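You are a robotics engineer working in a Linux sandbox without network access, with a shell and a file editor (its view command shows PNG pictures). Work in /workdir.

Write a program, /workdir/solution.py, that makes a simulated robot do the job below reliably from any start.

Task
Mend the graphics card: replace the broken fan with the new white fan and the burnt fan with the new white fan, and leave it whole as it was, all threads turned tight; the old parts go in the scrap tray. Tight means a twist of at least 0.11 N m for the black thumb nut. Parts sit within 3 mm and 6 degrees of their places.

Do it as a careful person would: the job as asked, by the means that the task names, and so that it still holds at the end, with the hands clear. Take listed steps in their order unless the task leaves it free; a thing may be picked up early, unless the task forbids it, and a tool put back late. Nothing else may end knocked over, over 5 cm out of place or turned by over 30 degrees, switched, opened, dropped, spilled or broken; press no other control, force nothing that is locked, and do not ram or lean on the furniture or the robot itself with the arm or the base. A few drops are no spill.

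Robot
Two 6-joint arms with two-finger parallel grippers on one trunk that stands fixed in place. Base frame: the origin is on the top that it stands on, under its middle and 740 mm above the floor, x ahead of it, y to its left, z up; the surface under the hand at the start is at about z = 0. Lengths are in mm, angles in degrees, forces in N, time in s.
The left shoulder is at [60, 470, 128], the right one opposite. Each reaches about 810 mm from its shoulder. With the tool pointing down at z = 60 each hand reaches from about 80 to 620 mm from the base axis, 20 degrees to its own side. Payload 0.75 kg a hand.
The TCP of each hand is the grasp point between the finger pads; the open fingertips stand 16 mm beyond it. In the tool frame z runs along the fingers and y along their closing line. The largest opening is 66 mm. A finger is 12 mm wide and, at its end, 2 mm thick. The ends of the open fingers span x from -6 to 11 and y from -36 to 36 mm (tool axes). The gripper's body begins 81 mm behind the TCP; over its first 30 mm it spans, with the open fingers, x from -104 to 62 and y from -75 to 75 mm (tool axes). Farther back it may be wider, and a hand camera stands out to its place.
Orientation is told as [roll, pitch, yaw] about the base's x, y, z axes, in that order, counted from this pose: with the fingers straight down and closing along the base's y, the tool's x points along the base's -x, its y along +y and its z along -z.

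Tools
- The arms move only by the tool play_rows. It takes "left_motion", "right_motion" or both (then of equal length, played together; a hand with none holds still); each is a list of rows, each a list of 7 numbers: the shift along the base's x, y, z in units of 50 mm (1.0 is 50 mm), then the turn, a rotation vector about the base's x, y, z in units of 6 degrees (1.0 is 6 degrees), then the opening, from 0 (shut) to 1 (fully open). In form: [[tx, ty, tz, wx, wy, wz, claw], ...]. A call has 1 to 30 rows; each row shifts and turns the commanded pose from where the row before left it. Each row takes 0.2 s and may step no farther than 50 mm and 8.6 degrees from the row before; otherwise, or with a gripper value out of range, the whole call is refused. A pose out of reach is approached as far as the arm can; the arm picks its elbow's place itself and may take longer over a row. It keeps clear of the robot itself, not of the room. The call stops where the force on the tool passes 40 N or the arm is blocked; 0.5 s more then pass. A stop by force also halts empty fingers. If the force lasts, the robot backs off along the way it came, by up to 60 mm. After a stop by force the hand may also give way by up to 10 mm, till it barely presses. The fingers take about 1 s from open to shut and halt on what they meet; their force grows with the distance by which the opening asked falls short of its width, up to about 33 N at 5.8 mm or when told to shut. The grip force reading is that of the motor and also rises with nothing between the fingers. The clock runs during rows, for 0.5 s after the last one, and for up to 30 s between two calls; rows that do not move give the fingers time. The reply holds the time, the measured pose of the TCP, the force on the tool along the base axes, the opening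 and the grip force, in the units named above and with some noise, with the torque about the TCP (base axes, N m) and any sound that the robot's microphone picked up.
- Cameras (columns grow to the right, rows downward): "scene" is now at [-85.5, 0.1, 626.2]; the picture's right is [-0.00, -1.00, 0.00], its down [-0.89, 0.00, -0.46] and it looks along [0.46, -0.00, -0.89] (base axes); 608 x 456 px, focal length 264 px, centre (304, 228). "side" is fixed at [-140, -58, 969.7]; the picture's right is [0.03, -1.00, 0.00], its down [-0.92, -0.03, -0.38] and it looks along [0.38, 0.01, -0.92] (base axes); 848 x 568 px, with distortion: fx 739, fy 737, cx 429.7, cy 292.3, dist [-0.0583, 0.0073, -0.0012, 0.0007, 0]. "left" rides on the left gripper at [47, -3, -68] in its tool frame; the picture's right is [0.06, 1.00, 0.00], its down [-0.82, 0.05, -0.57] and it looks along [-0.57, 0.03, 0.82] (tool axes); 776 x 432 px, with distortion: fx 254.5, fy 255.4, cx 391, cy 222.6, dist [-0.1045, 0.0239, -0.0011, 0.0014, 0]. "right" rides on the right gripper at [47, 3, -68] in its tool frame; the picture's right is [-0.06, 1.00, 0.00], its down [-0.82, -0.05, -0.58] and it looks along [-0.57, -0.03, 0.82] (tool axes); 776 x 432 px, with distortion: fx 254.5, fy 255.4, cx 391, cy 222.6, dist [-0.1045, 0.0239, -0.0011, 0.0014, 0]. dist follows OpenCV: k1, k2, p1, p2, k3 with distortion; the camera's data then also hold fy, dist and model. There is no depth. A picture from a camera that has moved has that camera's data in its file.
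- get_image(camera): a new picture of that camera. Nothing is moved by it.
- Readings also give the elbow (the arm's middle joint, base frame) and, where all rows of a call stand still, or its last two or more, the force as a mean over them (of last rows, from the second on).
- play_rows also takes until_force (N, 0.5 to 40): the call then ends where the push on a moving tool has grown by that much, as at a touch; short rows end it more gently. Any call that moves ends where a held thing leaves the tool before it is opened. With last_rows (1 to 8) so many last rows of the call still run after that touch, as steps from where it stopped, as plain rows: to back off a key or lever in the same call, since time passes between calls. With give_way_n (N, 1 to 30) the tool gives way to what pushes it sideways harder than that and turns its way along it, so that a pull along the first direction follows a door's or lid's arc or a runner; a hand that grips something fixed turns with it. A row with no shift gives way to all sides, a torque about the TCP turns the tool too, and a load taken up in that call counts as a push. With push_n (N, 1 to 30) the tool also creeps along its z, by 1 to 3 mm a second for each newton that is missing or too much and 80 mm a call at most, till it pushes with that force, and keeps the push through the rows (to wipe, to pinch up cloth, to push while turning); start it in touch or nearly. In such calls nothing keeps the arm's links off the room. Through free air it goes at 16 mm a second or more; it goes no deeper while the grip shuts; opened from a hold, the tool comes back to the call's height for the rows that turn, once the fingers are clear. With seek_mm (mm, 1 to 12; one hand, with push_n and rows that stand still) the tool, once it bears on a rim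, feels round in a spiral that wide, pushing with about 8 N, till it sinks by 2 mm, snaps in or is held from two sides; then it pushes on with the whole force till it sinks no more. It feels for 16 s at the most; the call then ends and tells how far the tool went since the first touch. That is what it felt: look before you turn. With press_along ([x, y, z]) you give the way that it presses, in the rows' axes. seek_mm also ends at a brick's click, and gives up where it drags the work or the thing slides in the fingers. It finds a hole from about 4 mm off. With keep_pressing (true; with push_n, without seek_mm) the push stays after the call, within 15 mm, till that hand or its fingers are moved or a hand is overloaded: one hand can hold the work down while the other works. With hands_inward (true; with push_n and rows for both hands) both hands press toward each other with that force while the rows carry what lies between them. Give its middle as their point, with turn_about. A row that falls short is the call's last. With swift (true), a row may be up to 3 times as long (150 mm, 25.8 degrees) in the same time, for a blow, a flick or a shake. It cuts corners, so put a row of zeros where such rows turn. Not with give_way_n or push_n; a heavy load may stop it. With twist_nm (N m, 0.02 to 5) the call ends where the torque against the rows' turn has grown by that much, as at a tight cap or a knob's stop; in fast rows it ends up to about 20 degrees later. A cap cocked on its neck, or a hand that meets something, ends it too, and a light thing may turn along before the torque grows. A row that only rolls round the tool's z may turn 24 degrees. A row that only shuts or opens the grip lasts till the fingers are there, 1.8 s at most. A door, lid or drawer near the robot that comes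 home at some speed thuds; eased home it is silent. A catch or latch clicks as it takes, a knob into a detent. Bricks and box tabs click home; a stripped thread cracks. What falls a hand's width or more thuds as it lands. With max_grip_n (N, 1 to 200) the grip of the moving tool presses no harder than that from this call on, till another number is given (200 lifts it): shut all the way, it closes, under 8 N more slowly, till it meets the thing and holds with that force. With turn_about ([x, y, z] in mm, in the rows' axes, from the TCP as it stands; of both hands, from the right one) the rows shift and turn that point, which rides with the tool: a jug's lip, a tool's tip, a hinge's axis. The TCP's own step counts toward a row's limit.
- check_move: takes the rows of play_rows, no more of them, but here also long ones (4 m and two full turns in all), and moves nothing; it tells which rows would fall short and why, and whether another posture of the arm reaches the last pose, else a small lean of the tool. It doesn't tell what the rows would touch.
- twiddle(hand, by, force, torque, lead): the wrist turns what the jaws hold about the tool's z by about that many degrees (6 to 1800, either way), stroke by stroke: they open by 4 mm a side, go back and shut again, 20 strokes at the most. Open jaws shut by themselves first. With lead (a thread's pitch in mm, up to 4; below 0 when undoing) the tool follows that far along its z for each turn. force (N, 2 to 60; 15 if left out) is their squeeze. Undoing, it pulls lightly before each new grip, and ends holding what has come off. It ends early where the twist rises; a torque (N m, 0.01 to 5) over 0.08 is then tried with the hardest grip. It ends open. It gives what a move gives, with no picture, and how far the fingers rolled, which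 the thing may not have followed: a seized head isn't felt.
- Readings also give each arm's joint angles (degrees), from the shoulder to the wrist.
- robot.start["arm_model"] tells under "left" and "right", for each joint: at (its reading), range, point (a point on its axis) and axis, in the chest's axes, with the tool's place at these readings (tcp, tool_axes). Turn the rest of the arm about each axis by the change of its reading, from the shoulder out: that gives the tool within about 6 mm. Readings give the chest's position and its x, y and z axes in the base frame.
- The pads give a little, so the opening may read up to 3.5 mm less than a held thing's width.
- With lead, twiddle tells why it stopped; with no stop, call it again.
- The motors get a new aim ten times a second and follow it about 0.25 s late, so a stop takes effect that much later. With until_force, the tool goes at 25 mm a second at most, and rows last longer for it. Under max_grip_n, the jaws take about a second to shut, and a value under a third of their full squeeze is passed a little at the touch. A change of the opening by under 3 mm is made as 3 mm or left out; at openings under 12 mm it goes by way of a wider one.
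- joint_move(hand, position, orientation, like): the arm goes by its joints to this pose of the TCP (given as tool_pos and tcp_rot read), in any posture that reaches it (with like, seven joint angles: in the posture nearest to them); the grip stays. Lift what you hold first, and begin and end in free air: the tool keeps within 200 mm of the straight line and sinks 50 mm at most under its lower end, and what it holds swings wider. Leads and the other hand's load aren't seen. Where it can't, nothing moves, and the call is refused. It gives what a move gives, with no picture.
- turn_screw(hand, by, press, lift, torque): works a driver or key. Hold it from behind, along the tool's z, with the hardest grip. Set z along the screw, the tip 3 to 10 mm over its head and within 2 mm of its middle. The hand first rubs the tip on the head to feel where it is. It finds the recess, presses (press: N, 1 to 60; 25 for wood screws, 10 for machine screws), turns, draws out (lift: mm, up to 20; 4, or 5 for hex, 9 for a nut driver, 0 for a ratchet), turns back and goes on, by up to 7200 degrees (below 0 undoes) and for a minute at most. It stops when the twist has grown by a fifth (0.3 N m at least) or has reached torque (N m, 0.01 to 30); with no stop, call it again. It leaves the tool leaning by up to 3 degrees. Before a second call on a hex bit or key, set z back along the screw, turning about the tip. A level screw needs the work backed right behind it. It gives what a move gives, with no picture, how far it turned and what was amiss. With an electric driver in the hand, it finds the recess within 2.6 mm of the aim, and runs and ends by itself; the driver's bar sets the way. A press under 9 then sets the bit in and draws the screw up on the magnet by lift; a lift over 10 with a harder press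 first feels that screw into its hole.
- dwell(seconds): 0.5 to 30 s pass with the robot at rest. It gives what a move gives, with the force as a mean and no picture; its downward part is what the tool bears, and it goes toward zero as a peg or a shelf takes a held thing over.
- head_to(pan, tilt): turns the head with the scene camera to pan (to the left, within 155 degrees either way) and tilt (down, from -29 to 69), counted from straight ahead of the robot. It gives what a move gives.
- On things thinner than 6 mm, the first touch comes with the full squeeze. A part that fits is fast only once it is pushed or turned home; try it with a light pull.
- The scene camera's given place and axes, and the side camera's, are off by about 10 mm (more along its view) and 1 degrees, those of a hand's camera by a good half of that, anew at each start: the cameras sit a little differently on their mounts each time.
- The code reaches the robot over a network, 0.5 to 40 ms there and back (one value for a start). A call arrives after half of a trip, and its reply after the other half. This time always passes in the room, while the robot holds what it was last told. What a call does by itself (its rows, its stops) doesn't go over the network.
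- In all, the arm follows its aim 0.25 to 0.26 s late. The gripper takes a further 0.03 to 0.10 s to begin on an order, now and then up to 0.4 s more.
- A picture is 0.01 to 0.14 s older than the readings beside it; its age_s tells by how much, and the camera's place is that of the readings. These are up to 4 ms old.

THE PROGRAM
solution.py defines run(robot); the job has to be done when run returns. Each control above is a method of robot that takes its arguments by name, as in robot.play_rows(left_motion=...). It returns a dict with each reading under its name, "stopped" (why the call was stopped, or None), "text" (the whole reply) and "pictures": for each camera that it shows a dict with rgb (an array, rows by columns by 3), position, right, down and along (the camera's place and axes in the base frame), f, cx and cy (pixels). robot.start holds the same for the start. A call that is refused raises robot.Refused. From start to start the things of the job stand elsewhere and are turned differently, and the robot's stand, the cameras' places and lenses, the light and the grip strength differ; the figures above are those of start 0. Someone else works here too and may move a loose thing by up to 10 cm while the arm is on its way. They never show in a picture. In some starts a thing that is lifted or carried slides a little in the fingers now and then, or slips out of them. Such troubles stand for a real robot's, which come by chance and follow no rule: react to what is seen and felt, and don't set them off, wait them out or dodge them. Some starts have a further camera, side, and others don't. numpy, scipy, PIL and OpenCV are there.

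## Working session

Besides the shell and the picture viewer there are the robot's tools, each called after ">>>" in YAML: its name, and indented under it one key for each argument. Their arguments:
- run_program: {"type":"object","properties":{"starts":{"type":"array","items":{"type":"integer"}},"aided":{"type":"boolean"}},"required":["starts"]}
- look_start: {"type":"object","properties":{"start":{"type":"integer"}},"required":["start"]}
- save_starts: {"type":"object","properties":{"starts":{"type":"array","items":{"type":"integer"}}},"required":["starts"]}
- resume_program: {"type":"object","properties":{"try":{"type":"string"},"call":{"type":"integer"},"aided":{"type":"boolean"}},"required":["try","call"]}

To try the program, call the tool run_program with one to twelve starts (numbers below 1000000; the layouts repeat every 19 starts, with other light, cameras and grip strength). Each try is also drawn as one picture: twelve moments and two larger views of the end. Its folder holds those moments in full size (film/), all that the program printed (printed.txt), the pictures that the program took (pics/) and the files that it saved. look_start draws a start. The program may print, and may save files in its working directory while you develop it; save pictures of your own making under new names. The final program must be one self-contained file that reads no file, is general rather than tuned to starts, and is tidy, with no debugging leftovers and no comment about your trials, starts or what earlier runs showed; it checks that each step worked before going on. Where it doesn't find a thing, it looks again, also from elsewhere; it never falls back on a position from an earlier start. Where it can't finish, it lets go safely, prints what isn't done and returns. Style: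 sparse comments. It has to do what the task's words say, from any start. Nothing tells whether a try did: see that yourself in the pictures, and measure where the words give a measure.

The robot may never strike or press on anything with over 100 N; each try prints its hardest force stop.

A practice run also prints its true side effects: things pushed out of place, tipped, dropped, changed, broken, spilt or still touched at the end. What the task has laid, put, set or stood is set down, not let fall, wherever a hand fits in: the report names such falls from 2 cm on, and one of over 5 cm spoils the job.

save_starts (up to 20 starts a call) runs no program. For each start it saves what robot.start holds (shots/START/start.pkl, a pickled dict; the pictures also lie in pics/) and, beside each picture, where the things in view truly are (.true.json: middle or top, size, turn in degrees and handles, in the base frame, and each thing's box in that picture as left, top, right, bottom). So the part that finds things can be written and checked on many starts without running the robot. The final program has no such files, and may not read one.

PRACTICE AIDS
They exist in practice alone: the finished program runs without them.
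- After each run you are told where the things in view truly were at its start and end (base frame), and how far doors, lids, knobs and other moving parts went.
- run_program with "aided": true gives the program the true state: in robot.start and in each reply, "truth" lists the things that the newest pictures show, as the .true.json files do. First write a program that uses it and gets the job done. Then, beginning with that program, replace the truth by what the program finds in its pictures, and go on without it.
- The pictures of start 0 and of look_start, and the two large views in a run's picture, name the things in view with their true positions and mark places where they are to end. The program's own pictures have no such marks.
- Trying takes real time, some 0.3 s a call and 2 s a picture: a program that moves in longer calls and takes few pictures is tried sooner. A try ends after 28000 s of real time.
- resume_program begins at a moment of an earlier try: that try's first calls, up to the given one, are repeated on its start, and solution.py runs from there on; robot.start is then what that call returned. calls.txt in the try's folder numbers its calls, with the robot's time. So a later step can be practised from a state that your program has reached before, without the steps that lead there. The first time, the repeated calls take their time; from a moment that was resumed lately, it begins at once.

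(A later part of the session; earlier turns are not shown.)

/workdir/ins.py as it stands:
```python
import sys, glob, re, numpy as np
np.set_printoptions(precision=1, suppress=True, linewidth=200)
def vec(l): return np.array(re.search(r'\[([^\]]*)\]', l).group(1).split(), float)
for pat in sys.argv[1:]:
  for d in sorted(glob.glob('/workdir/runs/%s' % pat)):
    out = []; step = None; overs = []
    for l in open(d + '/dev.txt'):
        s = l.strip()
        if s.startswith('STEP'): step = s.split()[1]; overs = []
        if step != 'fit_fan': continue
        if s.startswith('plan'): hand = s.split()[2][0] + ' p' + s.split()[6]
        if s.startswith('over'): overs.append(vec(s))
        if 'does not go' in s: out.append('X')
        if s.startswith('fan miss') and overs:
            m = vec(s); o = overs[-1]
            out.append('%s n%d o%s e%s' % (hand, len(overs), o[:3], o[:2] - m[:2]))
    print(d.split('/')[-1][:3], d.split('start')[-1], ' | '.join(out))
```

>>> run_program:
  starts: [61,62,63,64,65,66,67,68,69,70,71,72]
  aided: true

```text
start 61: the program ran to its end; ended at 805 s after 648 calls; force stops 0; side effects: none; picture: runs/080_start61/film.png
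truly, at the start (base frame, mm): clamped graphics card middle [138.0, -31.0, 36.0], turned -90.0 degrees; white fan middle [212.0, 361.0, 10.0], turned -95.0 degrees; white fan middle [138.0, -31.0, 54.0], turned -90.0 degrees; white fan middle [205.0, 277.0, 10.0], turned -95.0 degrees; red shroud middle [138.0, -31.0, 59.0], turned -90.0 degrees; black thumb nut middle [137.0, 68.0, 72.0], turned -90.0 degrees; black thumb nut middle [138.0, -130.0, 72.0], turned -90.0 degrees; broken fan middle [137.0, 27.0, 54.0], turned -90.0 degrees; burnt fan middle [138.0, -89.0, 54.0], turned -90.0 degrees; vga scrap top [207.0, -299.0, 4.0], turned -108.0 degrees; scrap tray middle [207.0, -299.0, 14.0], turned -108.0 degrees; orange staff t-shirt middle [327.0, 647.0, 48.0], its own corners (two of the hem, then the upper outer ends) [[336.0, 553.0, 8.0], [308.0, 657.0, 6.0], [457.0, 567.0, 16.0], [268.0, 578.0, 5.0]], the middle of its top edge [360.0, 758.0, 8.0], 12% lying open; wash basket middle [350.0, 655.0, 35.0], turned -90.0 degrees; spares tray middle [209.0, 319.0, 6.0], turned -95.0 degrees; yellow cloth middle [293.0, -637.0, 18.0], its own corners [[178.0, -652.0, 2.0], [280.0, -632.0, 1.0], [345.0, -559.0, 6.0], [255.0, -689.0, 2.0]], 22% lying open; graphics card leaflet middle [400.0, 112.0, 133.0], turned -85.0 degrees
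truly, at the end (base frame, mm): clamped graphics card middle [137.0, -32.0, 36.0], turned -90.0 degrees; white fan middle [137.0, 26.0, 54.0], turned -90.0 degrees; white fan middle [137.0, -32.0, 54.0], turned -90.0 degrees; white fan middle [138.0, -90.0, 54.0], turned -90.0 degrees; red shroud middle [138.0, -32.0, 59.0], turned -89.0 degrees; black thumb nut middle [137.0, 67.0, 72.0], turned -32.0 degrees; black thumb nut middle [138.0, -131.0, 72.0], turned -2.0 degrees; broken fan middle [218.0, -260.0, 10.0], turned -108.0 degrees; burnt fan middle [197.0, -334.0, 10.0], turned -108.0 degrees; vga scrap top [207.0, -298.0, 4.0], turned -108.0 degrees; orange staff t-shirt middle [327.0, 647.0, 48.0], its own corners (two of the hem, then the upper outer ends) [[336.0, 553.0, 8.0], [308.0, 657.0, 6.0], [457.0, 567.0, 16.0], [268.0, 578.0, 5.0]], the middle of its top edge [360.0, 758.0, 8.0], 12% lying open; spares tray middle [209.0, 319.0, 6.0], turned -95.0 degrees; scrap tray middle [207.0, -298.0, 14.0], turned -108.0 degrees; yellow cloth middle [293.0, -637.0, 18.0], its own corners [[178.0, -652.0, 2.0], [280.0, -632.0, 1.0], [345.0, -559.0, 6.0], [255.0, -689.0, 2.0]], 22% lying open; wash basket middle [350.0, 655.0, 35.0], turned -90.0 degrees; graphics card leaflet middle [400.0, 112.0, 133.0], turned -85.0 degrees
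The graphics card is mended.

start 62: the program ran to its end; ended at 797 s after 633 calls; force stops 0; side effects: none; picture: runs/080_start62/film.png
truly, at the start (base frame, mm): clamped graphics card middle [158.0, -24.0, 36.0], turned -96.0 degrees; white fan middle [194.0, 311.0, 10.0], turned -96.0 degrees; white fan middle [158.0, -24.0, 54.0], turned -96.0 degrees; white fan middle [203.0, 227.0, 10.0], turned 165.0 degrees; red shroud middle [158.0, -24.0, 59.0], turned -96.0 degrees; black thumb nut middle [168.0, 75.0, 72.0], turned -96.0 degrees; black thumb nut middle [148.0, -122.0, 72.0], turned -96.0 degrees; broken fan middle [164.0, 34.0, 54.0], turned -96.0 degrees; burnt fan middle [152.0, -82.0, 54.0], turned -96.0 degrees; vga scrap top [192.0, -297.0, 4.0], turned -113.0 degrees; graphics card leaflet middle [427.0, 120.0, 133.0], turned -108.0 degrees; scrap tray middle [192.0, -297.0, 14.0], turned -113.0 degrees; spares tray middle [190.0, 269.0, 6.0], turned -96.0 degrees
truly, at the end (base frame, mm): clamped graphics card middle [158.0, -24.0, 36.0], turned -96.0 degrees; white fan middle [164.0, 33.0, 54.0], turned -96.0 degrees; white fan middle [158.0, -24.0, 54.0], turned -96.0 degrees; white fan middle [152.0, -82.0, 54.0], turned -96.0 degrees; red shroud middle [158.0, -23.0, 59.0], turned -96.0 degrees; black thumb nut middle [168.0, 75.0, 72.0], turned -55.0 degrees; black thumb nut middle [148.0, -122.0, 72.0], turned -9.0 degrees; broken fan middle [206.0, -263.0, 10.0], turned -113.0 degrees; burnt fan middle [175.0, -332.0, 10.0], turned -114.0 degrees; vga scrap top [192.0, -297.0, 4.0], turned -113.0 degrees; orange staff t-shirt middle [327.0, 647.0, 48.0], its own corners (two of the hem, then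 the upper outer ends) [[336.0, 553.0, 8.0], [308.0, 657.0, 6.0], [457.0, 567.0, 16.0], [268.0, 578.0, 5.0]], the middle of its top edge [360.0, 758.0, 8.0], 12% lying open; scrap tray middle [192.0, -297.0, 14.0], turned -113.0 degrees; yellow cloth middle [293.0, -637.0, 18.0], its own corners [[178.0, -652.0, 2.0], [280.0, -632.0, 1.0], [345.0, -559.0, 6.0], [255.0, -689.0, 2.0]], 22% lying open; wash basket middle [350.0, 655.0, 35.0], turned -90.0 degrees; spares tray middle [190.0, 269.0, 6.0], turned -96.0 degrees; graphics card leaflet middle [427.0, 120.0, 133.0], turned -108.0 degrees
put_on_nut: the thumb nut is not to be seen
The graphics card is mended.

start 63: the program ran to its end; ended at 943 s after 751 calls; force stops 0; side effects: none; picture: runs/080_start63/film.png
truly, at the start (base frame, mm): clamped graphics card middle [222.0, -61.0, 36.0], turned -78.0 degrees; white fan middle [208.0, 263.0, 10.0], turned -97.0 degrees; white fan middle [222.0, -61.0, 54.0], turned -78.0 degrees; white fan middle [197.0, 179.0, 10.0], turned -97.0 degrees; red shroud middle [222.0, -61.0, 59.0], turned -78.0 degrees; black thumb nut middle [202.0, 35.0, 72.0], turned -78.0 degrees; black thumb nut middle [242.0, -158.0, 72.0], turned -78.0 degrees; broken fan middle [210.0, -5.0, 54.0], turned -78.0 degrees; burnt fan middle [234.0, -118.0, 54.0], turned -78.0 degrees; vga scrap top [238.0, -354.0, 4.0], turned -69.0 degrees; orange staff t-shirt middle [327.0, 597.0, 48.0], its own corners (two of the hem, then the upper outer ends) [[336.0, 503.0, 8.0], [308.0, 607.0, 6.0], [457.0, 517.0, 16.0], [268.0, 528.0, 5.0]], the middle of its top edge [360.0, 708.0, 8.0], 12% lying open; scrap tray middle [238.0, -354.0, 14.0], turned -69.0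 degrees; wash basket middle [350.0, 605.0, 35.0], turned -90.0 degrees; spares tray middle [203.0, 221.0, 6.0], turned -97.0 degrees; graphics card leaflet middle [488.0, 14.0, 133.0], turned -98.0 degrees; yellow cloth middle [293.0, -687.0, 18.0], its own corners [[178.0, -702.0, 2.0], [280.0, -682.0, 1.0], [345.0, -609.0, 6.0], [255.0, -739.0, 2.0]], 22% lying open
truly, at the end (base frame, mm): clamped graphics card middle [222.0, -61.0, 36.0], turned -78.0 degrees; white fan middle [210.0, -5.0, 54.0], turned -78.0 degrees; white fan middle [222.0, -61.0, 54.0], turned -78.0 degrees; white fan middle [234.0, -118.0, 54.0], turned -78.0 degrees; red shroud middle [222.0, -61.0, 59.0], turned -78.0 degrees; black thumb nut middle [201.0, 36.0, 72.0], turned -24.0 degrees; black thumb nut middle [242.0, -158.0, 72.0], turned 28.0 degrees; broken fan middle [226.0, -316.0, 10.0], turned -69.0 degrees; burnt fan middle [249.0, -389.0, 10.0], turned -69.0 degrees; vga scrap top [239.0, -354.0, 4.0], turned -69.0 degrees; orange staff t-shirt middle [327.0, 597.0, 48.0], its own corners (two of the hem, then the upper outer ends) [[336.0, 503.0, 8.0], [308.0, 607.0, 6.0], [457.0, 517.0, 16.0], [268.0, 528.0, 5.0]], the middle of its top edge [360.0, 708.0, 8.0], 12% lying open; scrap tray middle [239.0, -354.0, 14.0], turned -69.0 degrees; wash basket middle [350.0, 605.0, 35.0], turned -90.0 degrees; yellow cloth middle [293.0, -687.0, 18.0], its own corners [[178.0, -702.0, 2.0], [280.0, -682.0, 1.0], [345.0, -609.0, 6.0], [255.0, -739.0, 2.0]], 22% lying open; spares tray middle [203.0, 221.0, 6.0], turned -97.0 degrees
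fit_fan: the hand does not get to its place
fit_fan: the new fan does not lie in its seat
The graphics card is mended.

start 64: the program ran to its end; ended at 799 s after 656 calls; force stops 0; side effects: none; picture: runs/080_start64/film.png
truly, at the start (base frame, mm): clamped graphics card middle [180.0, 147.0, 36.0], turned -113.0 degrees; white fan middle [239.0, 466.0, 10.0], turned -88.0 degrees; white fan middle [180.0, 147.0, 54.0], turned -113.0 degrees; white fan middle [242.0, 382.0, 10.0], turned -88.0 degrees; red shroud middle [180.0, 147.0, 59.0], turned -113.0 degrees; black thumb nut middle [219.0, 238.0, 72.0], turned -113.0 degrees; black thumb nut middle [142.0, 56.0, 72.0], turned -113.0 degrees; broken fan middle [203.0, 200.0, 54.0], turned -113.0 degrees; burnt fan middle [158.0, 93.0, 54.0], turned -113.0 degrees; vga scrap top [182.0, -180.0, 4.0], turned -83.0 degrees; scrap tray middle [182.0, -180.0, 14.0], turned -83.0 degrees; graphics card leaflet middle [450.0, 253.0, 133.0], turned -78.0 degrees; spares tray middle [240.0, 424.0, 6.0], turned -88.0 degrees; orange staff t-shirt middle [327.0, 797.0, 48.0], its own corners (two of the hem, then the upper outer ends) [[336.0, 703.0, 8.0], [308.0, 807.0, 6.0], [457.0, 717.0, 16.0], [268.0, 728.0, 5.0]], the middle of its top edge [360.0, 908.0, 8.0], 12% lying open
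truly, at the end (base frame, mm): clamped graphics card middle [180.0, 147.0, 36.0], turned -113.0 degrees; white fan middle [203.0, 200.0, 54.0], turned -113.0 degrees; white fan middle [180.0, 147.0, 54.0], turned -113.0 degrees; white fan middle [157.0, 93.0, 54.0], turned -113.0 degrees; red shroud middle [179.0, 146.0, 59.0], turned -113.0 degrees; black thumb nut middle [219.0, 238.0, 72.0], turned -95.0 degrees; black thumb nut middle [141.0, 56.0, 72.0], turned -60.0 degrees; broken fan middle [178.0, -150.0, 10.0], turned -83.0 degrees; burnt fan middle [189.0, -215.0, 10.0], turned -84.0 degrees; vga scrap top [182.0, -180.0, 4.0], turned -83.0 degrees; yellow cloth middle [293.0, -487.0, 18.0], its own corners [[178.0, -502.0, 2.0], [280.0, -482.0, 1.0], [345.0, -409.0, 6.0], [255.0, -539.0, 2.0]], 22% lying open; spares tray middle [240.0, 423.0, 6.0], turned -88.0 degrees; graphics card leaflet middle [450.0, 253.0, 133.0], turned -78.0 degrees; scrap tray middle [182.0, -180.0, 14.0], turned -83.0 degrees; orange staff t-shirt middle [327.0, 797.0, 48.0], its own corners (two of the hem, then the upper outer ends) [[336.0, 703.0, 8.0], [308.0, 807.0, 6.0], [457.0, 717.0, 16.0], [268.0, 728.0, 5.0]], the middle of its top edge [360.0, 908.0, 8.0], 12% lying open; wash basket middle [350.0, 805.0, 35.0], turned -90.0 degrees
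The graphics card is mended.

start 65: the program ran to its end; ended at 793 s after 647 calls; force stops 0; side effects: none; picture: runs/080_start65/film.png
truly, at the start (base frame, mm): clamped graphics card middle [223.0, 162.0, 36.0], turned -81.0 degrees; white fan middle [239.0, 488.0, 10.0], turned -27.0 degrees; white fan middle [223.0, 162.0, 54.0], turned -81.0 degrees; white fan middle [226.0, 404.0, 10.0], turned -90.0 degrees; red shroud middle [223.0, 162.0, 59.0], turned -81.0 degrees; black thumb nut middle [208.0, 260.0, 72.0], turned -81.0 degrees; black thumb nut middle [238.0, 64.0, 72.0], turned -81.0 degrees; broken fan middle [214.0, 219.0, 54.0], turned -81.0 degrees; burnt fan middle [232.0, 105.0, 54.0], turned -81.0 degrees; vga scrap top [249.0, -144.0, 4.0], turned -79.0 degrees; yellow cloth middle [293.0, -487.0, 18.0], its own corners [[178.0, -502.0, 2.0], [280.0, -482.0, 1.0], [345.0, -409.0, 6.0], [255.0, -539.0, 2.0]], 22% lying open; graphics card leaflet middle [488.0, 141.0, 133.0], turned -102.0 degrees; spares tray middle [226.0, 446.0, 6.0], turned -90.0 degrees; scrap tray middle [249.0, -144.0, 14.0], turned -79.0 degrees
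truly, at the end (base frame, mm): clamped graphics card middle [223.0, 162.0, 36.0], turned -82.0 degrees; white fan middle [214.0, 219.0, 54.0], turned -82.0 degrees; white fan middle [223.0, 162.0, 54.0], turned -82.0 degrees; white fan middle [232.0, 105.0, 54.0], turned -82.0 degrees; red shroud middle [223.0, 161.0, 59.0], turned -82.0 degrees; black thumb nut middle [208.0, 260.0, 72.0], turned -41.0 degrees; black thumb nut middle [237.0, 64.0, 72.0], turned -28.0 degrees; broken fan middle [243.0, -111.0, 10.0], turned -79.0 degrees; burnt fan middle [257.0, -178.0, 10.0], turned -79.0 degrees; vga scrap top [249.0, -143.0, 4.0], turned -79.0 degrees; yellow cloth middle [293.0, -487.0, 18.0], its own corners [[178.0, -502.0, 2.0], [280.0, -482.0, 1.0], [345.0, -409.0, 6.0], [255.0, -539.0, 2.0]], 22% lying open; spares tray middle [227.0, 446.0, 6.0], turned -91.0 degrees; graphics card leaflet middle [488.0, 141.0, 133.0], turned -102.0 degrees; scrap tray middle [249.0, -143.0, 14.0], turned -79.0 degrees; orange staff t-shirt middle [327.0, 797.0, 48.0], its own corners (two of the hem, then the upper outer ends) [[336.0, 703.0, 8.0], [308.0, 807.0, 6.0], [457.0, 717.0, 16.0], [268.0, 728.0, 5.0]], the middle of its top edge [360.0, 908.0, 8.0], 12% lying open; wash basket middle [350.0, 805.0, 35.0], turned -90.0 degrees
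The graphics card is mended.

start 66: the program ran to its end; ended at 807 s after 659 calls; force stops 0; side effects: none; picture: runs/080_start66/film.png
truly, at the start (base frame, mm): clamped graphics card middle [215.0, -56.0, 36.0], turned -83.0 degrees; white fan middle [182.0, 294.0, 10.0], turned -88.0 degrees; white fan middle [215.0, -56.0, 54.0], turned -83.0 degrees; white fan middle [184.0, 210.0, 10.0], turned -88.0 degrees; red shroud middle [215.0, -56.0, 59.0], turned -83.0 degrees; black thumb nut middle [203.0, 42.0, 72.0], turned -83.0 degrees; black thumb nut middle [226.0, -154.0, 72.0], turned -83.0 degrees; broken fan middle [208.0, 2.0, 54.0], turned -83.0 degrees; burnt fan middle [221.0, -113.0, 54.0], turned -83.0 degrees; vga scrap top [250.0, -376.0, 4.0], turned -62.0 degrees; orange staff t-shirt middle [327.0, 597.0, 48.0], its own corners (two of the hem, then the upper outer ends) [[336.0, 503.0, 8.0], [308.0, 607.0, 6.0], [457.0, 517.0, 16.0], [268.0, 528.0, 5.0]], the middle of its top edge [360.0, 708.0, 8.0], 12% lying open; wash basket middle [350.0, 605.0, 35.0], turned -90.0 degrees; scrap tray middle [250.0, -376.0, 14.0], turned -62.0 degrees; yellow cloth middle [293.0, -687.0, 18.0], its own corners [[178.0, -702.0, 2.0], [280.0, -682.0, 1.0], [345.0, -609.0, 6.0], [255.0, -739.0, 2.0]], 22% lying open; spares tray middle [183.0, 252.0, 6.0], turned -88.0 degrees
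truly, at the end (base frame, mm): clamped graphics card middle [215.0, -56.0, 36.0], turned -83.0 degrees; white fan middle [208.0, 2.0, 54.0], turned -83.0 degrees; white fan middle [215.0, -56.0, 54.0], turned -83.0 degrees; white fan middle [221.0, -113.0, 54.0], turned -84.0 degrees; red shroud middle [214.0, -55.0, 59.0], turned -83.0 degrees; black thumb nut middle [203.0, 43.0, 72.0], turned -21.0 degrees; black thumb nut middle [226.0, -154.0, 72.0], turned 19.0 degrees; broken fan middle [236.0, -339.0, 10.0], turned -62.0 degrees; burnt fan middle [271.0, -410.0, 10.0], turned 118.0 degrees; vga scrap top [251.0, -376.0, 4.0], turned -62.0 degrees; scrap tray middle [251.0, -376.0, 14.0], turned -62.0 degrees; orange staff t-shirt middle [327.0, 597.0, 48.0], its own corners (two of the hem, then the upper outer ends) [[336.0, 503.0, 8.0], [308.0, 607.0, 6.0], [457.0, 517.0, 16.0], [268.0, 528.0, 5.0]], the middle of its top edge [360.0, 708.0, 8.0], 12% lying open; wash basket middle [350.0, 605.0, 35.0], turned -90.0 degrees; yellow cloth middle [293.0, -687.0, 18.0], its own corners [[178.0, -702.0, 2.0], [280.0, -682.0, 1.0], [345.0, -609.0, 6.0], [255.0, -739.0, 2.0]], 22% lying open; spares tray middle [183.0, 252.0, 6.0], turned -88.0 degrees
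The graphics card is mended.

start 67: the program ran to its end; ended at 776 s after 630 calls; force stops 0; side effects: none; picture: runs/080_start67/film.png
truly, at the start (base frame, mm): clamped graphics card middle [170.0, 123.0, 36.0], turned -103.0 degrees; white fan middle [254.0, 428.0, 10.0], turned 154.0 degrees; white fan middle [170.0, 123.0, 54.0], turned -103.0 degrees; white fan middle [201.0, 365.0, 10.0], turned -120.0 degrees; red shroud middle [170.0, 123.0, 59.0], turned -103.0 degrees; black thumb nut middle [194.0, 219.0, 72.0], turned -103.0 degrees; black thumb nut middle [147.0, 27.0, 72.0], turned -103.0 degrees; broken fan middle [184.0, 179.0, 54.0], turned -103.0 degrees; burnt fan middle [157.0, 67.0, 54.0], turned -103.0 degrees; vga scrap top [234.0, -152.0, 4.0], turned -57.0 degrees; yellow cloth middle [293.0, -487.0, 18.0], its own corners [[178.0, -502.0, 2.0], [280.0, -482.0, 1.0], [345.0, -409.0, 6.0], [255.0, -539.0, 2.0]], 22% lying open; spares tray middle [222.0, 401.0, 6.0], turned -120.0 degrees; graphics card leaflet middle [465.0, 155.0, 133.0], turned -83.0 degrees; scrap tray middle [234.0, -152.0, 14.0], turned -57.0 degrees
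truly, at the end (base frame, mm): clamped graphics card middle [170.0, 123.0, 36.0], turned -104.0 degrees; white fan middle [184.0, 179.0, 54.0], turned 76.0 degrees; white fan middle [170.0, 123.0, 54.0], turned -104.0 degrees; white fan middle [156.0, 67.0, 54.0], turned -104.0 degrees; red shroud middle [170.0, 123.0, 59.0], turned -104.0 degrees; black thumb nut middle [193.0, 219.0, 72.0], turned -71.0 degrees; black thumb nut middle [147.0, 27.0, 72.0], turned -57.0 degrees; broken fan middle [216.0, -124.0, 10.0], turned -57.0 degrees; burnt fan middle [254.0, -184.0, 10.0], turned -57.0 degrees; vga scrap top [234.0, -151.0, 4.0], turned -57.0 degrees; yellow cloth middle [293.0, -487.0, 18.0], its own corners [[178.0, -502.0, 2.0], [280.0, -482.0, 1.0], [345.0, -409.0, 6.0], [255.0, -539.0, 2.0]], 22% lying open; spares tray middle [222.0, 401.0, 6.0], turned -120.0 degrees; graphics card leaflet middle [465.0, 155.0, 133.0], turned -83.0 degrees; scrap tray middle [234.0, -151.0, 14.0], turned -57.0 degrees; orange staff t-shirt middle [327.0, 797.0, 48.0], its own corners (two of the hem, then the upper outer ends) [[336.0, 703.0, 8.0], [308.0, 807.0, 6.0], [457.0, 717.0, 16.0], [268.0, 728.0, 5.0]], the middle of its top edge [360.0, 908.0, 8.0], 12% lying open; wash basket middle [350.0, 805.0, 35.0], turned -90.0 degrees
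put_on_shroud: the shroud is not to be seen
The graphics card is mended.

start 68: the program ran to its end; ended at 909 s after 729 calls; force stops 0; side effects: none; picture: runs/080_start68/film.png
truly, at the start (base frame, mm): clamped graphics card middle [248.0, 30.0, 36.0], turned -101.0 degrees; white fan middle [214.0, 385.0, 10.0], turned -64.0 degrees; white fan middle [248.0, 30.0, 54.0], turned -101.0 degrees; white fan middle [251.0, 310.0, 10.0], turned -64.0 degrees; red shroud middle [248.0, 30.0, 59.0], turned -101.0 degrees; black thumb nut middle [266.0, 127.0, 72.0], turned -101.0 degrees; black thumb nut middle [230.0, -68.0, 72.0], turned -101.0 degrees; broken fan middle [259.0, 87.0, 54.0], turned -101.0 degrees; burnt fan middle [237.0, -27.0, 54.0], turned -101.0 degrees; vga scrap top [214.0, -249.0, 4.0], turned -60.0 degrees; graphics card leaflet middle [485.0, 36.0, 133.0], turned -81.0 degrees; scrap tray middle [214.0, -249.0, 14.0], turned -60.0 degrees; spares tray middle [233.0, 347.0, 6.0], turned -64.0 degrees
truly, at the end (base frame, mm): clamped graphics card middle [247.0, 30.0, 36.0], turned -101.0 degrees; white fan middle [258.0, 87.0, 54.0], turned -101.0 degrees; white fan middle [247.0, 30.0, 54.0], turned -101.0 degrees; white fan middle [236.0, -28.0, 54.0], turned -101.0 degrees; red shroud middle [247.0, 29.0, 59.0], turned -101.0 degrees; black thumb nut middle [266.0, 127.0, 72.0], turned -85.0 degrees; black thumb nut middle [228.0, -68.0, 72.0], turned -1.0 degrees; broken fan middle [195.0, -211.0, 10.0], turned -59.0 degrees; burnt fan middle [232.0, -282.0, 10.0], turned -60.0 degrees; vga scrap top [214.0, -249.0, 4.0], turned -60.0 degrees; yellow cloth middle [293.0, -587.0, 18.0], its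 own corners [[178.0, -602.0, 2.0], [280.0, -582.0, 1.0], [345.0, -509.0, 6.0], [255.0, -639.0, 2.0]], 22% lying open; spares tray middle [233.0, 347.0, 6.0], turned -64.0 degrees; scrap tray middle [214.0, -249.0, 14.0], turned -60.0 degrees; orange staff t-shirt middle [327.0, 697.0, 48.0], its own corners (two of the hem, then the upper outer ends) [[336.0, 603.0, 8.0], [308.0, 707.0, 6.0], [457.0, 617.0, 16.0], [268.0, 628.0, 5.0]], the middle of its top edge [360.0, 808.0, 8.0], 12% lying open; wash basket middle [350.0, 705.0, 35.0], turned -90.0 degrees
put_on_shroud: the shroud slipped out of the fingers
put_on_shroud: the shroud slipped out of the fingers
The graphics card is mended.

start 69: the program ran to its end; ended at 834 s after 648 calls; force stops 0; side effects: none; picture: runs/080_start69/film.png
truly, at the start (base frame, mm): clamped graphics card middle [158.0, 28.0, 36.0], turned -94.0 degrees; white fan middle [187.0, 343.0, 10.0], turned -91.0 degrees; white fan middle [158.0, 28.0, 54.0], turned -94.0 degrees; white fan middle [186.0, 259.0, 10.0], turned -91.0 degrees; red shroud middle [158.0, 28.0, 59.0], turned -94.0 degrees; black thumb nut middle [164.0, 127.0, 72.0], turned -94.0 degrees; black thumb nut middle [151.0, -71.0, 72.0], turned -94.0 degrees; broken fan middle [162.0, 86.0, 54.0], turned -94.0 degrees; burnt fan middle [154.0, -30.0, 54.0], turned -94.0 degrees; vga scrap top [216.0, -259.0, 4.0], turned -69.0 degrees; graphics card leaflet middle [427.0, 95.0, 133.0], turned -72.0 degrees; scrap tray middle [216.0, -259.0, 14.0], turned -69.0 degrees; spares tray middle [186.0, 301.0, 6.0], turned -91.0 degrees; yellow cloth middle [293.0, -587.0, 18.0], its own corners [[178.0, -602.0, 2.0], [280.0, -582.0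, 1.0], [345.0, -509.0, 6.0], [255.0, -639.0, 2.0]], 22% lying open
truly, at the end (base frame, mm): clamped graphics card middle [158.0, 28.0, 36.0], turned -94.0 degrees; white fan middle [162.0, 85.0, 54.0], turned -94.0 degrees; white fan middle [158.0, 28.0, 54.0], turned -94.0 degrees; white fan middle [154.0, -30.0, 54.0], turned 176.0 degrees; red shroud middle [158.0, 27.0, 59.0], turned -94.0 degrees; black thumb nut middle [164.0, 127.0, 72.0], turned -53.0 degrees; black thumb nut middle [151.0, -71.0, 72.0], turned 5.0 degrees; broken fan middle [203.0, -223.0, 10.0], turned -69.0 degrees; burnt fan middle [231.0, -296.0, 10.0], turned -69.0 degrees; vga scrap top [216.0, -258.0, 4.0], turned -69.0 degrees; yellow cloth middle [293.0, -587.0, 18.0], its own corners [[178.0, -602.0, 2.0], [280.0, -582.0, 1.0], [345.0, -509.0, 6.0], [255.0, -639.0, 2.0]], 22% lying open; spares tray middle [186.0, 301.0, 6.0], turned -91.0 degrees; scrap tray middle [216.0, -258.0, 14.0], turned -69.0 degrees; orange staff t-shirt middle [327.0, 697.0, 48.0], its own corners (two of the hem, then the upper outer ends) [[336.0, 603.0, 8.0], [308.0, 707.0, 6.0], [457.0, 617.0, 16.0], [268.0, 628.0, 5.0]], the middle of its top edge [360.0, 808.0, 8.0], 12% lying open; wash basket middle [350.0, 705.0, 35.0], turned -90.0 degrees; graphics card leaflet middle [427.0, 95.0, 133.0], turned -72.0 degrees
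fit_fan: the new fan is not to be seen
fit_fan: something is in the way of the hand
The graphics card is mended.

start 70: the program ran to its end; ended at 881 s after 731 calls; force stops 0; side effects: none; picture: runs/080_start70/film.png
truly, at the start (base frame, mm): clamped graphics card middle [191.0, 23.0, 36.0], turned -81.0 degrees; white fan middle [196.0, 369.0, 10.0], turned -82.0 degrees; white fan middle [191.0, 23.0, 54.0], turned -81.0 degrees; white fan middle [208.0, 286.0, 10.0], turned -82.0 degrees; red shroud middle [191.0, 23.0, 59.0], turned -81.0 degrees; black thumb nut middle [176.0, 121.0, 72.0], turned -81.0 degrees; black thumb nut middle [206.0, -75.0, 72.0], turned -81.0 degrees; broken fan middle [182.0, 80.0, 54.0], turned -81.0 degrees; burnt fan middle [200.0, -34.0, 54.0], turned -81.0 degrees; vga scrap top [207.0, -289.0, 4.0], turned -119.0 degrees; graphics card leaflet middle [437.0, 11.0, 133.0], turned -85.0 degrees; scrap tray middle [207.0, -289.0, 14.0], turned -119.0 degrees; spares tray middle [202.0, 328.0, 6.0], turned -82.0 degrees; yellow cloth middle [293.0, -587.0, 18.0], its own corners [[178.0, -602.0, 2.0], [280.0, -582.0, 1.0], [345.0, -509.0, 6.0], [255.0, -639.0, 2.0]], 22% lying open
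truly, at the end (base frame, mm): clamped graphics card middle [191.0, 22.0, 36.0], turned -82.0 degrees; white fan middle [183.0, 80.0, 54.0], turned -82.0 degrees; white fan middle [191.0, 22.0, 54.0], turned -82.0 degrees; white fan middle [199.0, -35.0, 54.0], turned -81.0 degrees; red shroud middle [191.0, 22.0, 59.0], turned -82.0 degrees; black thumb nut middle [176.0, 120.0, 72.0], turned -21.0 degrees; black thumb nut middle [205.0, -75.0, 72.0], turned 36.0 degrees; broken fan middle [225.0, -256.0, 10.0], turned -119.0 degrees; burnt fan middle [190.0, -323.0, 10.0], turned -119.0 degrees; vga scrap top [208.0, -289.0, 4.0], turned -119.0 degrees; yellow cloth middle [293.0, -587.0, 18.0], its own corners [[178.0, -602.0, 2.0], [280.0, -582.0, 1.0], [345.0, -509.0, 6.0], [255.0, -639.0, 2.0]], 22% lying open; spares tray middle [202.0, 328.0, 6.0], turned -82.0 degrees; scrap tray middle [208.0, -289.0, 14.0], turned -119.0 degrees; orange staff t-shirt middle [327.0, 697.0, 48.0], its own corners (two of the hem, then the upper outer ends) [[336.0, 603.0, 8.0], [308.0, 707.0, 6.0], [457.0, 617.0, 16.0], [268.0, 628.0, 5.0]], the middle of its top edge [360.0, 808.0, 8.0], 12% lying open; wash basket middle [350.0, 705.0, 35.0], turned -90.0 degrees
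fit_fan: the new fan does not lie in its seat
The graphics card is mended.

start 71: the program ran to its end; ended at 833 s after 666 calls; force stops 0; side effects: none; picture: runs/080_start71/film.png
truly, at the start (base frame, mm): clamped graphics card middle [170.0, -12.0, 36.0], turned -78.0 degrees; white fan middle [234.0, 300.0, 10.0], turned -83.0 degrees; white fan middle [170.0, -12.0, 54.0], turned -78.0 degrees; white fan middle [244.0, 217.0, 10.0], turned -83.0 degrees; red shroud middle [170.0, -12.0, 59.0], turned -78.0 degrees; black thumb nut middle [149.0, 85.0, 72.0], turned -78.0 degrees; black thumb nut middle [191.0, -109.0, 72.0], turned -78.0 degrees; broken fan middle [157.0, 44.0, 54.0], turned -78.0 degrees; burnt fan middle [182.0, -69.0, 54.0], turned -78.0 degrees; vga scrap top [220.0, -303.0, 4.0], turned -83.0 degrees; graphics card leaflet middle [432.0, 4.0, 133.0], turned -96.0 degrees; scrap tray middle [220.0, -303.0, 14.0], turned -83.0 degrees; spares tray middle [239.0, 259.0, 6.0], turned -83.0 degrees; yellow cloth middle [293.0, -637.0, 18.0], its own corners [[178.0, -652.0, 2.0], [280.0, -632.0, 1.0], [345.0, -559.0, 6.0], [255.0, -689.0, 2.0]], 22% lying open; hard drive middle [855.0, -341.0, 273.0], turned -90.0 degrees; hard drive middle [855.0, -341.0, 299.0], turned -91.0 degrees
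truly, at the end (base frame, mm): clamped graphics card middle [170.0, -12.0, 36.0], turned -78.0 degrees; white fan middle [158.0, 44.0, 54.0], turned -78.0 degrees; white fan middle [170.0, -12.0, 54.0], turned -78.0 degrees; white fan middle [182.0, -69.0, 54.0], turned -78.0 degrees; red shroud middle [170.0, -12.0, 59.0], turned -78.0 degrees; black thumb nut middle [149.0, 84.0, 72.0], turned -12.0 degrees; black thumb nut middle [191.0, -109.0, 72.0], turned 37.0 degrees; broken fan middle [214.0, -264.0, 10.0], turned -82.0 degrees; burnt fan middle [224.0, -338.0, 10.0], turned 7.0 degrees; vga scrap top [220.0, -303.0, 4.0], turned -83.0 degrees; orange staff t-shirt middle [327.0, 647.0, 48.0], its own corners (two of the hem, then the upper outer ends) [[336.0, 553.0, 8.0], [308.0, 657.0, 6.0], [457.0, 567.0, 16.0], [268.0, 578.0, 5.0]], the middle of its top edge [360.0, 758.0, 8.0], 12% lying open; scrap tray middle [220.0, -303.0, 14.0], turned -83.0 degrees; yellow cloth middle [293.0, -637.0, 18.0], its own corners [[178.0, -652.0, 2.0], [280.0, -632.0, 1.0], [345.0, -559.0, 6.0], [255.0, -689.0, 2.0]], 22% lying open; spares tray middle [239.0, 259.0, 6.0], turned -83.0 degrees; wash basket middle [350.0, 655.0, 35.0], turned -90.0 degrees
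scrap_fan: the burnt fan slipped out of the fingers
The graphics card is mended.

start 72: the program ran to its end; ended at 757 s after 613 calls; force stops 0; side effects: none; picture: runs/080_start72/film.png
truly, at the start (base frame, mm): clamped graphics card middle [224.0, 25.0, 36.0], turned -73.0 degrees; white fan middle [184.0, 337.0, 10.0], turned -85.0 degrees; white fan middle [224.0, 25.0, 54.0], turned -73.0 degrees; white fan middle [191.0, 253.0, 10.0], turned -85.0 degrees; red shroud middle [224.0, 25.0, 59.0], turned -73.0 degrees; black thumb nut middle [195.0, 119.0, 72.0], turned -73.0 degrees; black thumb nut middle [253.0, -70.0, 72.0], turned -73.0 degrees; broken fan middle [207.0, 80.0, 54.0], turned -73.0 degrees; burnt fan middle [241.0, -31.0, 54.0], turned -73.0 degrees; vga scrap top [196.0, -262.0, 4.0], turned -104.0 degrees; graphics card leaflet middle [469.0, 9.0, 133.0], turned -84.0 degrees; scrap tray middle [196.0, -262.0, 14.0], turned -104.0 degrees; spares tray middle [188.0, 295.0, 6.0], turned -85.0 degrees
truly, at the end (base frame, mm): clamped graphics card middle [224.0, 24.0, 36.0], turned -73.0 degrees; white fan middle [207.0, 80.0, 54.0], turned -73.0 degrees; white fan middle [224.0, 24.0, 54.0], turned -73.0 degrees; white fan middle [241.0, -31.0, 54.0], turned -73.0 degrees; red shroud middle [224.0, 24.0, 59.0], turned -73.0 degrees; black thumb nut middle [195.0, 119.0, 72.0], turned -10.0 degrees; black thumb nut middle [252.0, -70.0, 72.0], turned 47.0 degrees; broken fan middle [216.0, -231.0, 10.0], turned -106.0 degrees; burnt fan middle [190.0, -299.0, 10.0], turned -105.0 degrees; vga scrap top [198.0, -262.0, 4.0], turned -105.0 degrees; yellow cloth middle [293.0, -587.0, 18.0], its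 own corners [[178.0, -602.0, 2.0], [280.0, -582.0, 1.0], [345.0, -509.0, 6.0], [255.0, -639.0, 2.0]], 22% lying open; spares tray middle [188.0, 295.0, 6.0], turned -85.0 degrees; scrap tray middle [198.0, -262.0, 14.0], turned -105.0 degrees; orange staff t-shirt middle [327.0, 697.0, 48.0], its own corners (two of the hem, then the upper outer ends) [[336.0, 603.0, 8.0], [308.0, 707.0, 6.0], [457.0, 617.0, 16.0], [268.0, 628.0, 5.0]], the middle of its top edge [360.0, 808.0, 8.0], 12% lying open; wash basket middle [350.0, 705.0, 35.0], turned -90.0 degrees
The graphics card is mended.
```

```bash
cd /workdir; for n in 63 70 69; do echo "== $n"; grep -v "^   call\|candidates" runs/080_start$n/dev.txt | grep -B13 -A1 "PRINT fit_fan" | sed 's/  */ /g; s/graphics card/card/' | cut -c1-150; done
```

```text
== 63
STEP fit_fan burnt t 422.6
 plan 17 left yaw 90 pitch 15 [-0. -1.]
 FELL SHORT [-0.04 0.76 -3.49 0.09 0.96 -0.4 ]
 look #55 left card [(0.91, [-1.0, 2.0, -0.0, 0.0])] [(50, 0.96, 0.2)] off [ 0.1 0.4 -0.3 -0.8 0.3 -0.2] T [223.3 -60.3 0. -78.2 0. ]
 look #56 left card [(0.79, [0.0, 0.0, 0.0, 1.0])] [(32, 0.89, 0.2)] off [ 0.1 0.4 -0.3 -0.8 0.3 -0.2] T [223.2 -60.1 0. -78.1 0. ]
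 look #57 left new fan [(0.82, [-24.0, -8.0, 0.0, 39.0]), (0.54, [1.0, -40.0, 0.0, 39.0])] [(40, 1.0, 0.4), (20, 0.67, 0.5)] off [ 0. 0.4 -0.2 -0.8 0.
 look #58 left new fan [(0.99, [-1.0, 0.0, 0.0, 0.0])] [(40, 1.0, 0.4)] off [ 0.1 0.4 -0.2 -0.7 0.3 -0.2] T [198. 180.5 4.2 -97.2 0. ]
 plan 18 left yaw 0 pitch 15 [-1. 0.]
 look #59 left new fan [(0.98, [1.0, 0.0, 0.0, 0.0])] [(40, 1.0, 0.4)] off [ 0.1 0.4 -0.2 -0.8 0.3 -0.2] T [197.7 179.8 4.2 -97.2 0.2]
 settle 2 [ 0.8 0.13 0.1 -0.18 0.35 0.36]
 settle 3 [-0.03 -0.33 -0.79 -0.34 0.17 0.48]
 inspect new fan [0] 35 0.88 [-0.26 -0.01 0.08 0.07 -0.01 0.16]
 settle 11 [ 0.92 -4.02 8.19 0.52 -0.12 0. ]
PRINT fit_fan: the hand does not get to its place
STEP fit_fan burnt t 470.1
--
 over [-1.64 -0.39 4.01 -2.22 3.83 -0.4 ]
 over [-0.2 0.21 2.2 -2.02 3.53 -0.37]
 over [-0.21 0.21 2.2 -2.02 3.53 -0.47]
 over [ 0.67 0.37 2. -1.92 3.43 -0.45]
 over [ 0.67 0.37 1.9 -1.92 3.43 -0.45]
 inspect new fan [0] 34 0.85 [-0. 0. -0.03 0.02 0.03 -0.01]
 over [ 0.66 0.37 1.93 -1.94 3.47 -0.44]
 look #63 left card [(0.75, [0.0, 0.0, 0.0, 0.0])] [(39, 0.95, 0.2)] off [ 0.1 0.5 -0.3 -0.9 0.2 -0.2] T [223.5 -60.1 0. -78.2 0. ]
 NOT SEEN look #64 left new fan OVERTrue [(0.88, [-8.0, 0.0, 12.0, -6.0]), (0.78, [-16.0, 0.0, 24.0, 0.0])] [(51, 0.47, 0.4), (47, 0.44, 0.4)]
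 NOT SEEN look #64 left new fan [] []
 NOT SEEN look #64 left new fan OVERTrue [(0.87, [-1.0, 2.0, 6.0, -6.0]), (0.87, [-10.0, 2.0, 18.0, -0.0])] [(51, 0.47, 0.4), (50, 0.46, 0.4)]
 NOT SEEN look #64 left new fan [] []
 fan miss False [0. 0. 0. 0. 0. 0.]
PRINT fit_fan: the new fan does not lie in its seat
STEP fit_fan burnt t 507.1
== 70
 over [-1.62 -0.87 4.19 -1.29 2.08 0.1 ]
 over [-1.74 -0.77 2.93 -1.29 2.19 -0.4 ]
 over [-1.76 -0.68 2.46 -1.11 2.3 -0.58]
 over [-1.65 -0.3 2.23 -0.74 2.49 -0.54]
 over [-1.74 0.16 2.29 -0.74 2.7 -0.83]
 over [-1.66 0.12 2.22 -0.46 2.79 -0.76]
 over [-1.71 0.02 1.94 -0.37 2.88 -0.6 ]
 inspect new fan [0] 37 0.92 [-0.12 0. 0.09 0.12 2.7 -0.14]
 over [-2. 0. 2.08 -0.41 5.59 -0.42]
 look #44 left card [(0.95, [0.0, 0.0, 0.0, 0.0])] [(118, 0.98, 0.1)] off [ 0.2 0.5 -0.1 -1.9 0.9 -0.6] T [191.3 25.4 -0. -81.3 0. ]
 NOT SEEN look #45 left new fan OVERTrue [(0.77, [-4.0, -0.0, 24.0, 0.0]), (0.76, [-3.0, 2.0, 12.0, 0.0])] [(51, 0.47, 0.3), (51, 0.47, 0.3)]
 look #45 left new fan [(0.83, [-1.0, 1.0, 0.0, 0.0])] [(40, 1.0, 0.3)] off [ 0.2 0.5 -0.1 -1.9 0.9 -0.6] T [182.7 84.9 50.5 -81.6 5.9]
 fan miss True [-2.1 0.55 2.51 0.39 5.91 -0.26]
PRINT fit_fan: the new fan does not lie in its seat
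STEP fit_fan broken t 390.4
== 69
 inspect burnt fan [0] 34 0.85 [-0.21 0.07 0.69 0.12 -0.32 0.08]
 inspect burnt fan [0] 35 0.88 [ 0.02 0. 0.01 0.09 -0.04 0.03]
 FORCE 423.9 [-5.1, -3.8, 21.6]
 put burnt fan [-1. -1.01 -0.43 -0.07 0.07 0.05]
 look #53 right scrap tray [(0.75, [-4.0, 2.0, -0.0, 0.0])] [(130, 0.98, 0.3)] off [-0.7 -0.1 0.5 1.8 1.2 -3.1] T [ 212.3 -260.8 -0.3 -69.5 0. ]
 in tray 38.7 -1.3
STEP fit_fan burnt t 429.9
 plan 2 left yaw 90 pitch 0 [0. 3.]
 look #55 left card [(0.94, [2.0, -2.0, -0.0, 0.0])] [(75, 0.99, 0.2)] off [-0.3 0. -0.3 2.8 0. -0.3] T [154.3 26. -0. -94.6 0. ]
 look #56 left card [(0.64, [0.0, -1.0, 0.0, 2.0])] [(37, 0.9, 0.2)] off [-0.3 0.1 -0.3 2.8 -0. -0.3] T [154.3 25.7 -0. -94.5 0. ]
 look #57 left new fan [(0.76, [-18.0, -6.0, 0.0, -45.0]), (0.46, [11.0, -36.0, 0.0, -45.0])] [(40, 1.0, 0.5), (20, 0.5, 0.6)] off [-0.3 0.1 -0.3 2.9 
 plan 3 left yaw 0 pitch 0 [3. 0.]
 NOT SEEN look #58 left new fan [(0.5, [8.0, -11.0, 0.0, 0.0])] [(20, 0.5, 0.6)]
PRINT fit_fan: the new fan is not to be seen
STEP fit_fan burnt t 448.4
 plan 2 left yaw 90 pitch 0 [0. 3.]
 look #60 left card [(0.96, [0.0, 0.0, 0.0, 0.0])] [(74, 0.97, 0.2)] off [-0.3 0.1 -0.3 2.7 -0. -0.3] T [154.8 25.8 -0. -94.6 0. ]
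 look #61 left card [(0.9, [0.0, 0.0, 0.0, 0.0])] [(44, 0.92, 0.2)] off [-0.3 0.2 -0.4 2.7 -0. -0.3] T [154.9 25.3 -0. -94.6 0. ]
 look #62 left new fan [(0.79, [-13.0, -10.0, 0.0, 42.0]), (0.48, [15.0, -40.0, 0.0, 42.0])] [(40, 1.0, 0.5), (20, 0.57, 0.5)] off [-0.2 0.2 -0.3 2.8 
 look #63 left new fan [(0.96, [0.0, 0.0, 0.0, 0.0])] [(40, 1.0, 0.4)] off [-0.3 0.2 -0.4 2.7 -0.1 -0.3] T [174.7 291.2 4.7 -91.6 0.1]
 plan 3 left yaw 0 pitch 0 [3. 0.]
 look #64 left new fan [(1.0, [1.0, 0.0, 0.0, 0.0])] [(40, 1.0, 0.4)] off [-0.3 0.2 -0.3 2.8 -0.2 -0.3] T [174.7 290.6 4.9 -91.5 0.2]
 settle 1 [-0.13 0.89 -0.15 0.18 0.1 0.28]
 FORCE 470.5 [-3.3, 5.5, 21.2]
 FORCE 471.4 [-2.9, 6.7, 21.8]
PRINT fit_fan: something is in the way of the hand
STEP fit_fan burnt t 474.0
```

```bash
cd /workdir && for n in 62 67; do echo "== $n"; grep -v "^   call" runs/080_start$n/dev.txt | grep -B5 -A7 "PRINT put_on" | sed 's/  */ /g; s/graphics card/card/' | cut -c1-190; done; python3 ins.py '080*' | cut -c1-170; grep -c "on the rim" runs/080*/dev.txt | grep -v ":0"
```

```text
== 62
STEP put_on_nut thumb nut t 523.8
 plan 0 left yaw 0 pitch 0 [0. 0.]
 look #72 left thumb nut [(1.05, [1.0, 2.0, 0.0, 0.0])] [(56, 1.0, 0.3), (56, 1.0, 0.3)] off [-1. -0.1 0.5 7.7 -0.7 1.4] T [ 61.8 150.4 0.3 -90.3 0. ]
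 plan 0 left yaw 0 pitch 0 [0. 0.]
 NOT SEEN look #73 left thumb nut [(0.0, [0.0, 0.0, 0.0, 0.0])] [(12, 0.19, 0.5), (10, 0.16, 0.5)]
PRINT put_on_nut: the thumb nut is not to be seen
STEP put_on_nut thumb nut t 534.8
 plan 3 left yaw 30 pitch 0 [0. 0.]
 NOT SEEN look #74 left thumb nut [] []
 candidates thumb nut [(1.01, [77.0, 216.0]), (0.72, [132.0, 62.0]), (0.65, [132.0, 33.0]), (0.5, [153.0, 120.0]), (0.5, [185.0, 117.0])]
 look #76 left thumb nut [(1.06, [0.0, 1.0, 0.0, 0.0])] [(54, 0.96, 0.3), (54, 0.96, 0.3)] off [-1. -0. 0.6 7.8 -0.4 1.4] T [ 76.3 218.8 0.6 -90.3 0. ]
 plan 0 left yaw 0 pitch 0 [0. 0.]
 look #77 left thumb nut [(1.0, [-3.0, 0.0, 0.0, 0.0])] [(60, 0.97, 0.3), (59, 0.95, 0.3)] off [-1.1 -0.1 0.7 8.1 -0.2 1.4] T [ 74.9 219.8 0.1 -90.3 0. ]
== 67
 look #64 left card [(0.97, [0.0, 0.0, 0.0, 0.0])] [(115, 0.99, 0.1)] off [-0.3 -0.5 0.4 2.8 0.7 -0.8] T [ 162.5 120.6 -0. -103.9 0. ]
 look #65 left card [(0.97, [0.0, 0.0, 0.0, 0.0])] [(115, 0.99, 0.1)] off [-0.2 -0.5 0.4 2.8 0.6 -0.8] T [ 162.7 120.4 -0. -103.9 0. ]
 look #66 left shroud [(0.91, [0.0, 0.0, 0.0, 0.0])] [(146, 0.99, 0.1)] off [-0.2 -0.6 0.6 2.8 0.5 -0.8] T [ 40.6 204.2 0.4 -100.5 0.1]
 plan 1 left yaw 0 pitch 0 [3. 0.]
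 NOT SEEN look #67 left shroud [(0.0, [0.0, 0.0, 0.0, 0.0])] [(0, 0.0, 2.2)]
PRINT put_on_shroud: the shroud is not to be seen
STEP put_on_shroud t 465.6
 plan 121 left yaw 0 pitch 0 [3. 0.]
 look #68 left card [(0.95, [0.0, 0.0, 0.0, 0.0])] [(114, 0.98, 0.1)] off [-0.2 -0.5 0.4 2.8 0.7 -0.8] T [ 162.8 120.4 -0. -103.9 0. ]
 look #69 left card [(0.96, [0.0, 0.0, 0.0, 0.0])] [(114, 0.98, 0.1)] off [-0.2 -0.5 0.5 2.8 0.7 -0.8] T [ 162.6 120.5 -0. -103.9 0. ]
 look #70 left shroud [(0.88, [-28.0, 10.0, -0.0, 0.0])] [(108, 1.0, 0.2)] off [-0.2 -0.6 0.6 2.8 0.5 -0.8] T [ 56. 230.9 0.8 -100.4 0.1]
 look #71 left shroud [(0.91, [0.0, 0.0, 0.0, 0.0])] [(145, 0.99, 0.1)] off [-0.2 -0.6 0.5 2.8 0.5 -0.9] T [ 55.9 230. 0.9 -100.4 0.1]
 plan 1 left yaw 0 pitch 0 [3. 0.]
080 61 l p12 n9 o[0.6 0.2 0.9] e[ 0.3 -0.2] | l p3 n9 o[ 0.8 -0.   1. ] e[ 0.3 -0.1]
080 62 l p0 n9 o[0.8 0.6 1.6] e[0.7 0.3] | l p3 n10 o[0.6 0.2 1.5] e[-1.  -0.4]
080 63 l p0 n9 o[ 0.9 -0.1  1.5] e[ 0.7 -0.5] | l p15 n12 o[0.7 0.4 1.9] e[0.7 0.4] | r p0 n10 o[-0.5  0.5  1.7] e[-0.4  0.4]
080 64 l p24 n11 o[-0.3  0.2  2.1] e[-0.5 -0.2] | l p0 n10 o[0.  0.3 1.4] e[ 0.1 -0.2]
080 65 l p6 n11 o[0.2 0.  1.4] e[-0.  -0.1] | l p24 n10 o[0.1 0.4 1.2] e[0.  0.1]
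080 66 l p0 n8 o[ 0.5 -0.4  0.6] e[ 0.2 -0.6] | l p15 n10 o[0.4 0.2 1.8] e[-0.   0.2]
080 67 l p0 n11 o[-0.4 -0.3  1.5] e[-0.5 -0.5] | l p18 n10 o[0.3 0.  1.7] e[ 0.1 -0.1]
080 68 l p3 n10 o[0.1 0.6 2. ] e[0.1 0.9] | l p0 n9 o[0.4 0.3 1.6] e[0.1 0.1]
080 69 l p9 n10 o[0.5 0.5 1.5] e[0.2 0.3] | l p0 n9 o[-0.2  0.6  0.9] e[-0.1  0.4]
080 70 l p24 n15 o[-2.   0.   2.1] e[ 0.1 -0.6] | l p0 n11 o[ 0.3 -0.6  1.8] e[ 0.3 -1.1] | l p0 n10 o[ 0.3 -0.2  1.1] e[ 0.4 -0.1]
080 71 l p0 n9 o[ 0.3 -0.1  2.1] e[-0.  -0.5] | l p0 n8 o[ 0.3 -0.4  1.1] e[-0.4 -0.6]
080 72 l p3 n10 o[0.2 0.3 1.1] e[0.4 0.1] | l p0 n9 o[0.6 0.1 1. ] e[-0.2  0.3]
```

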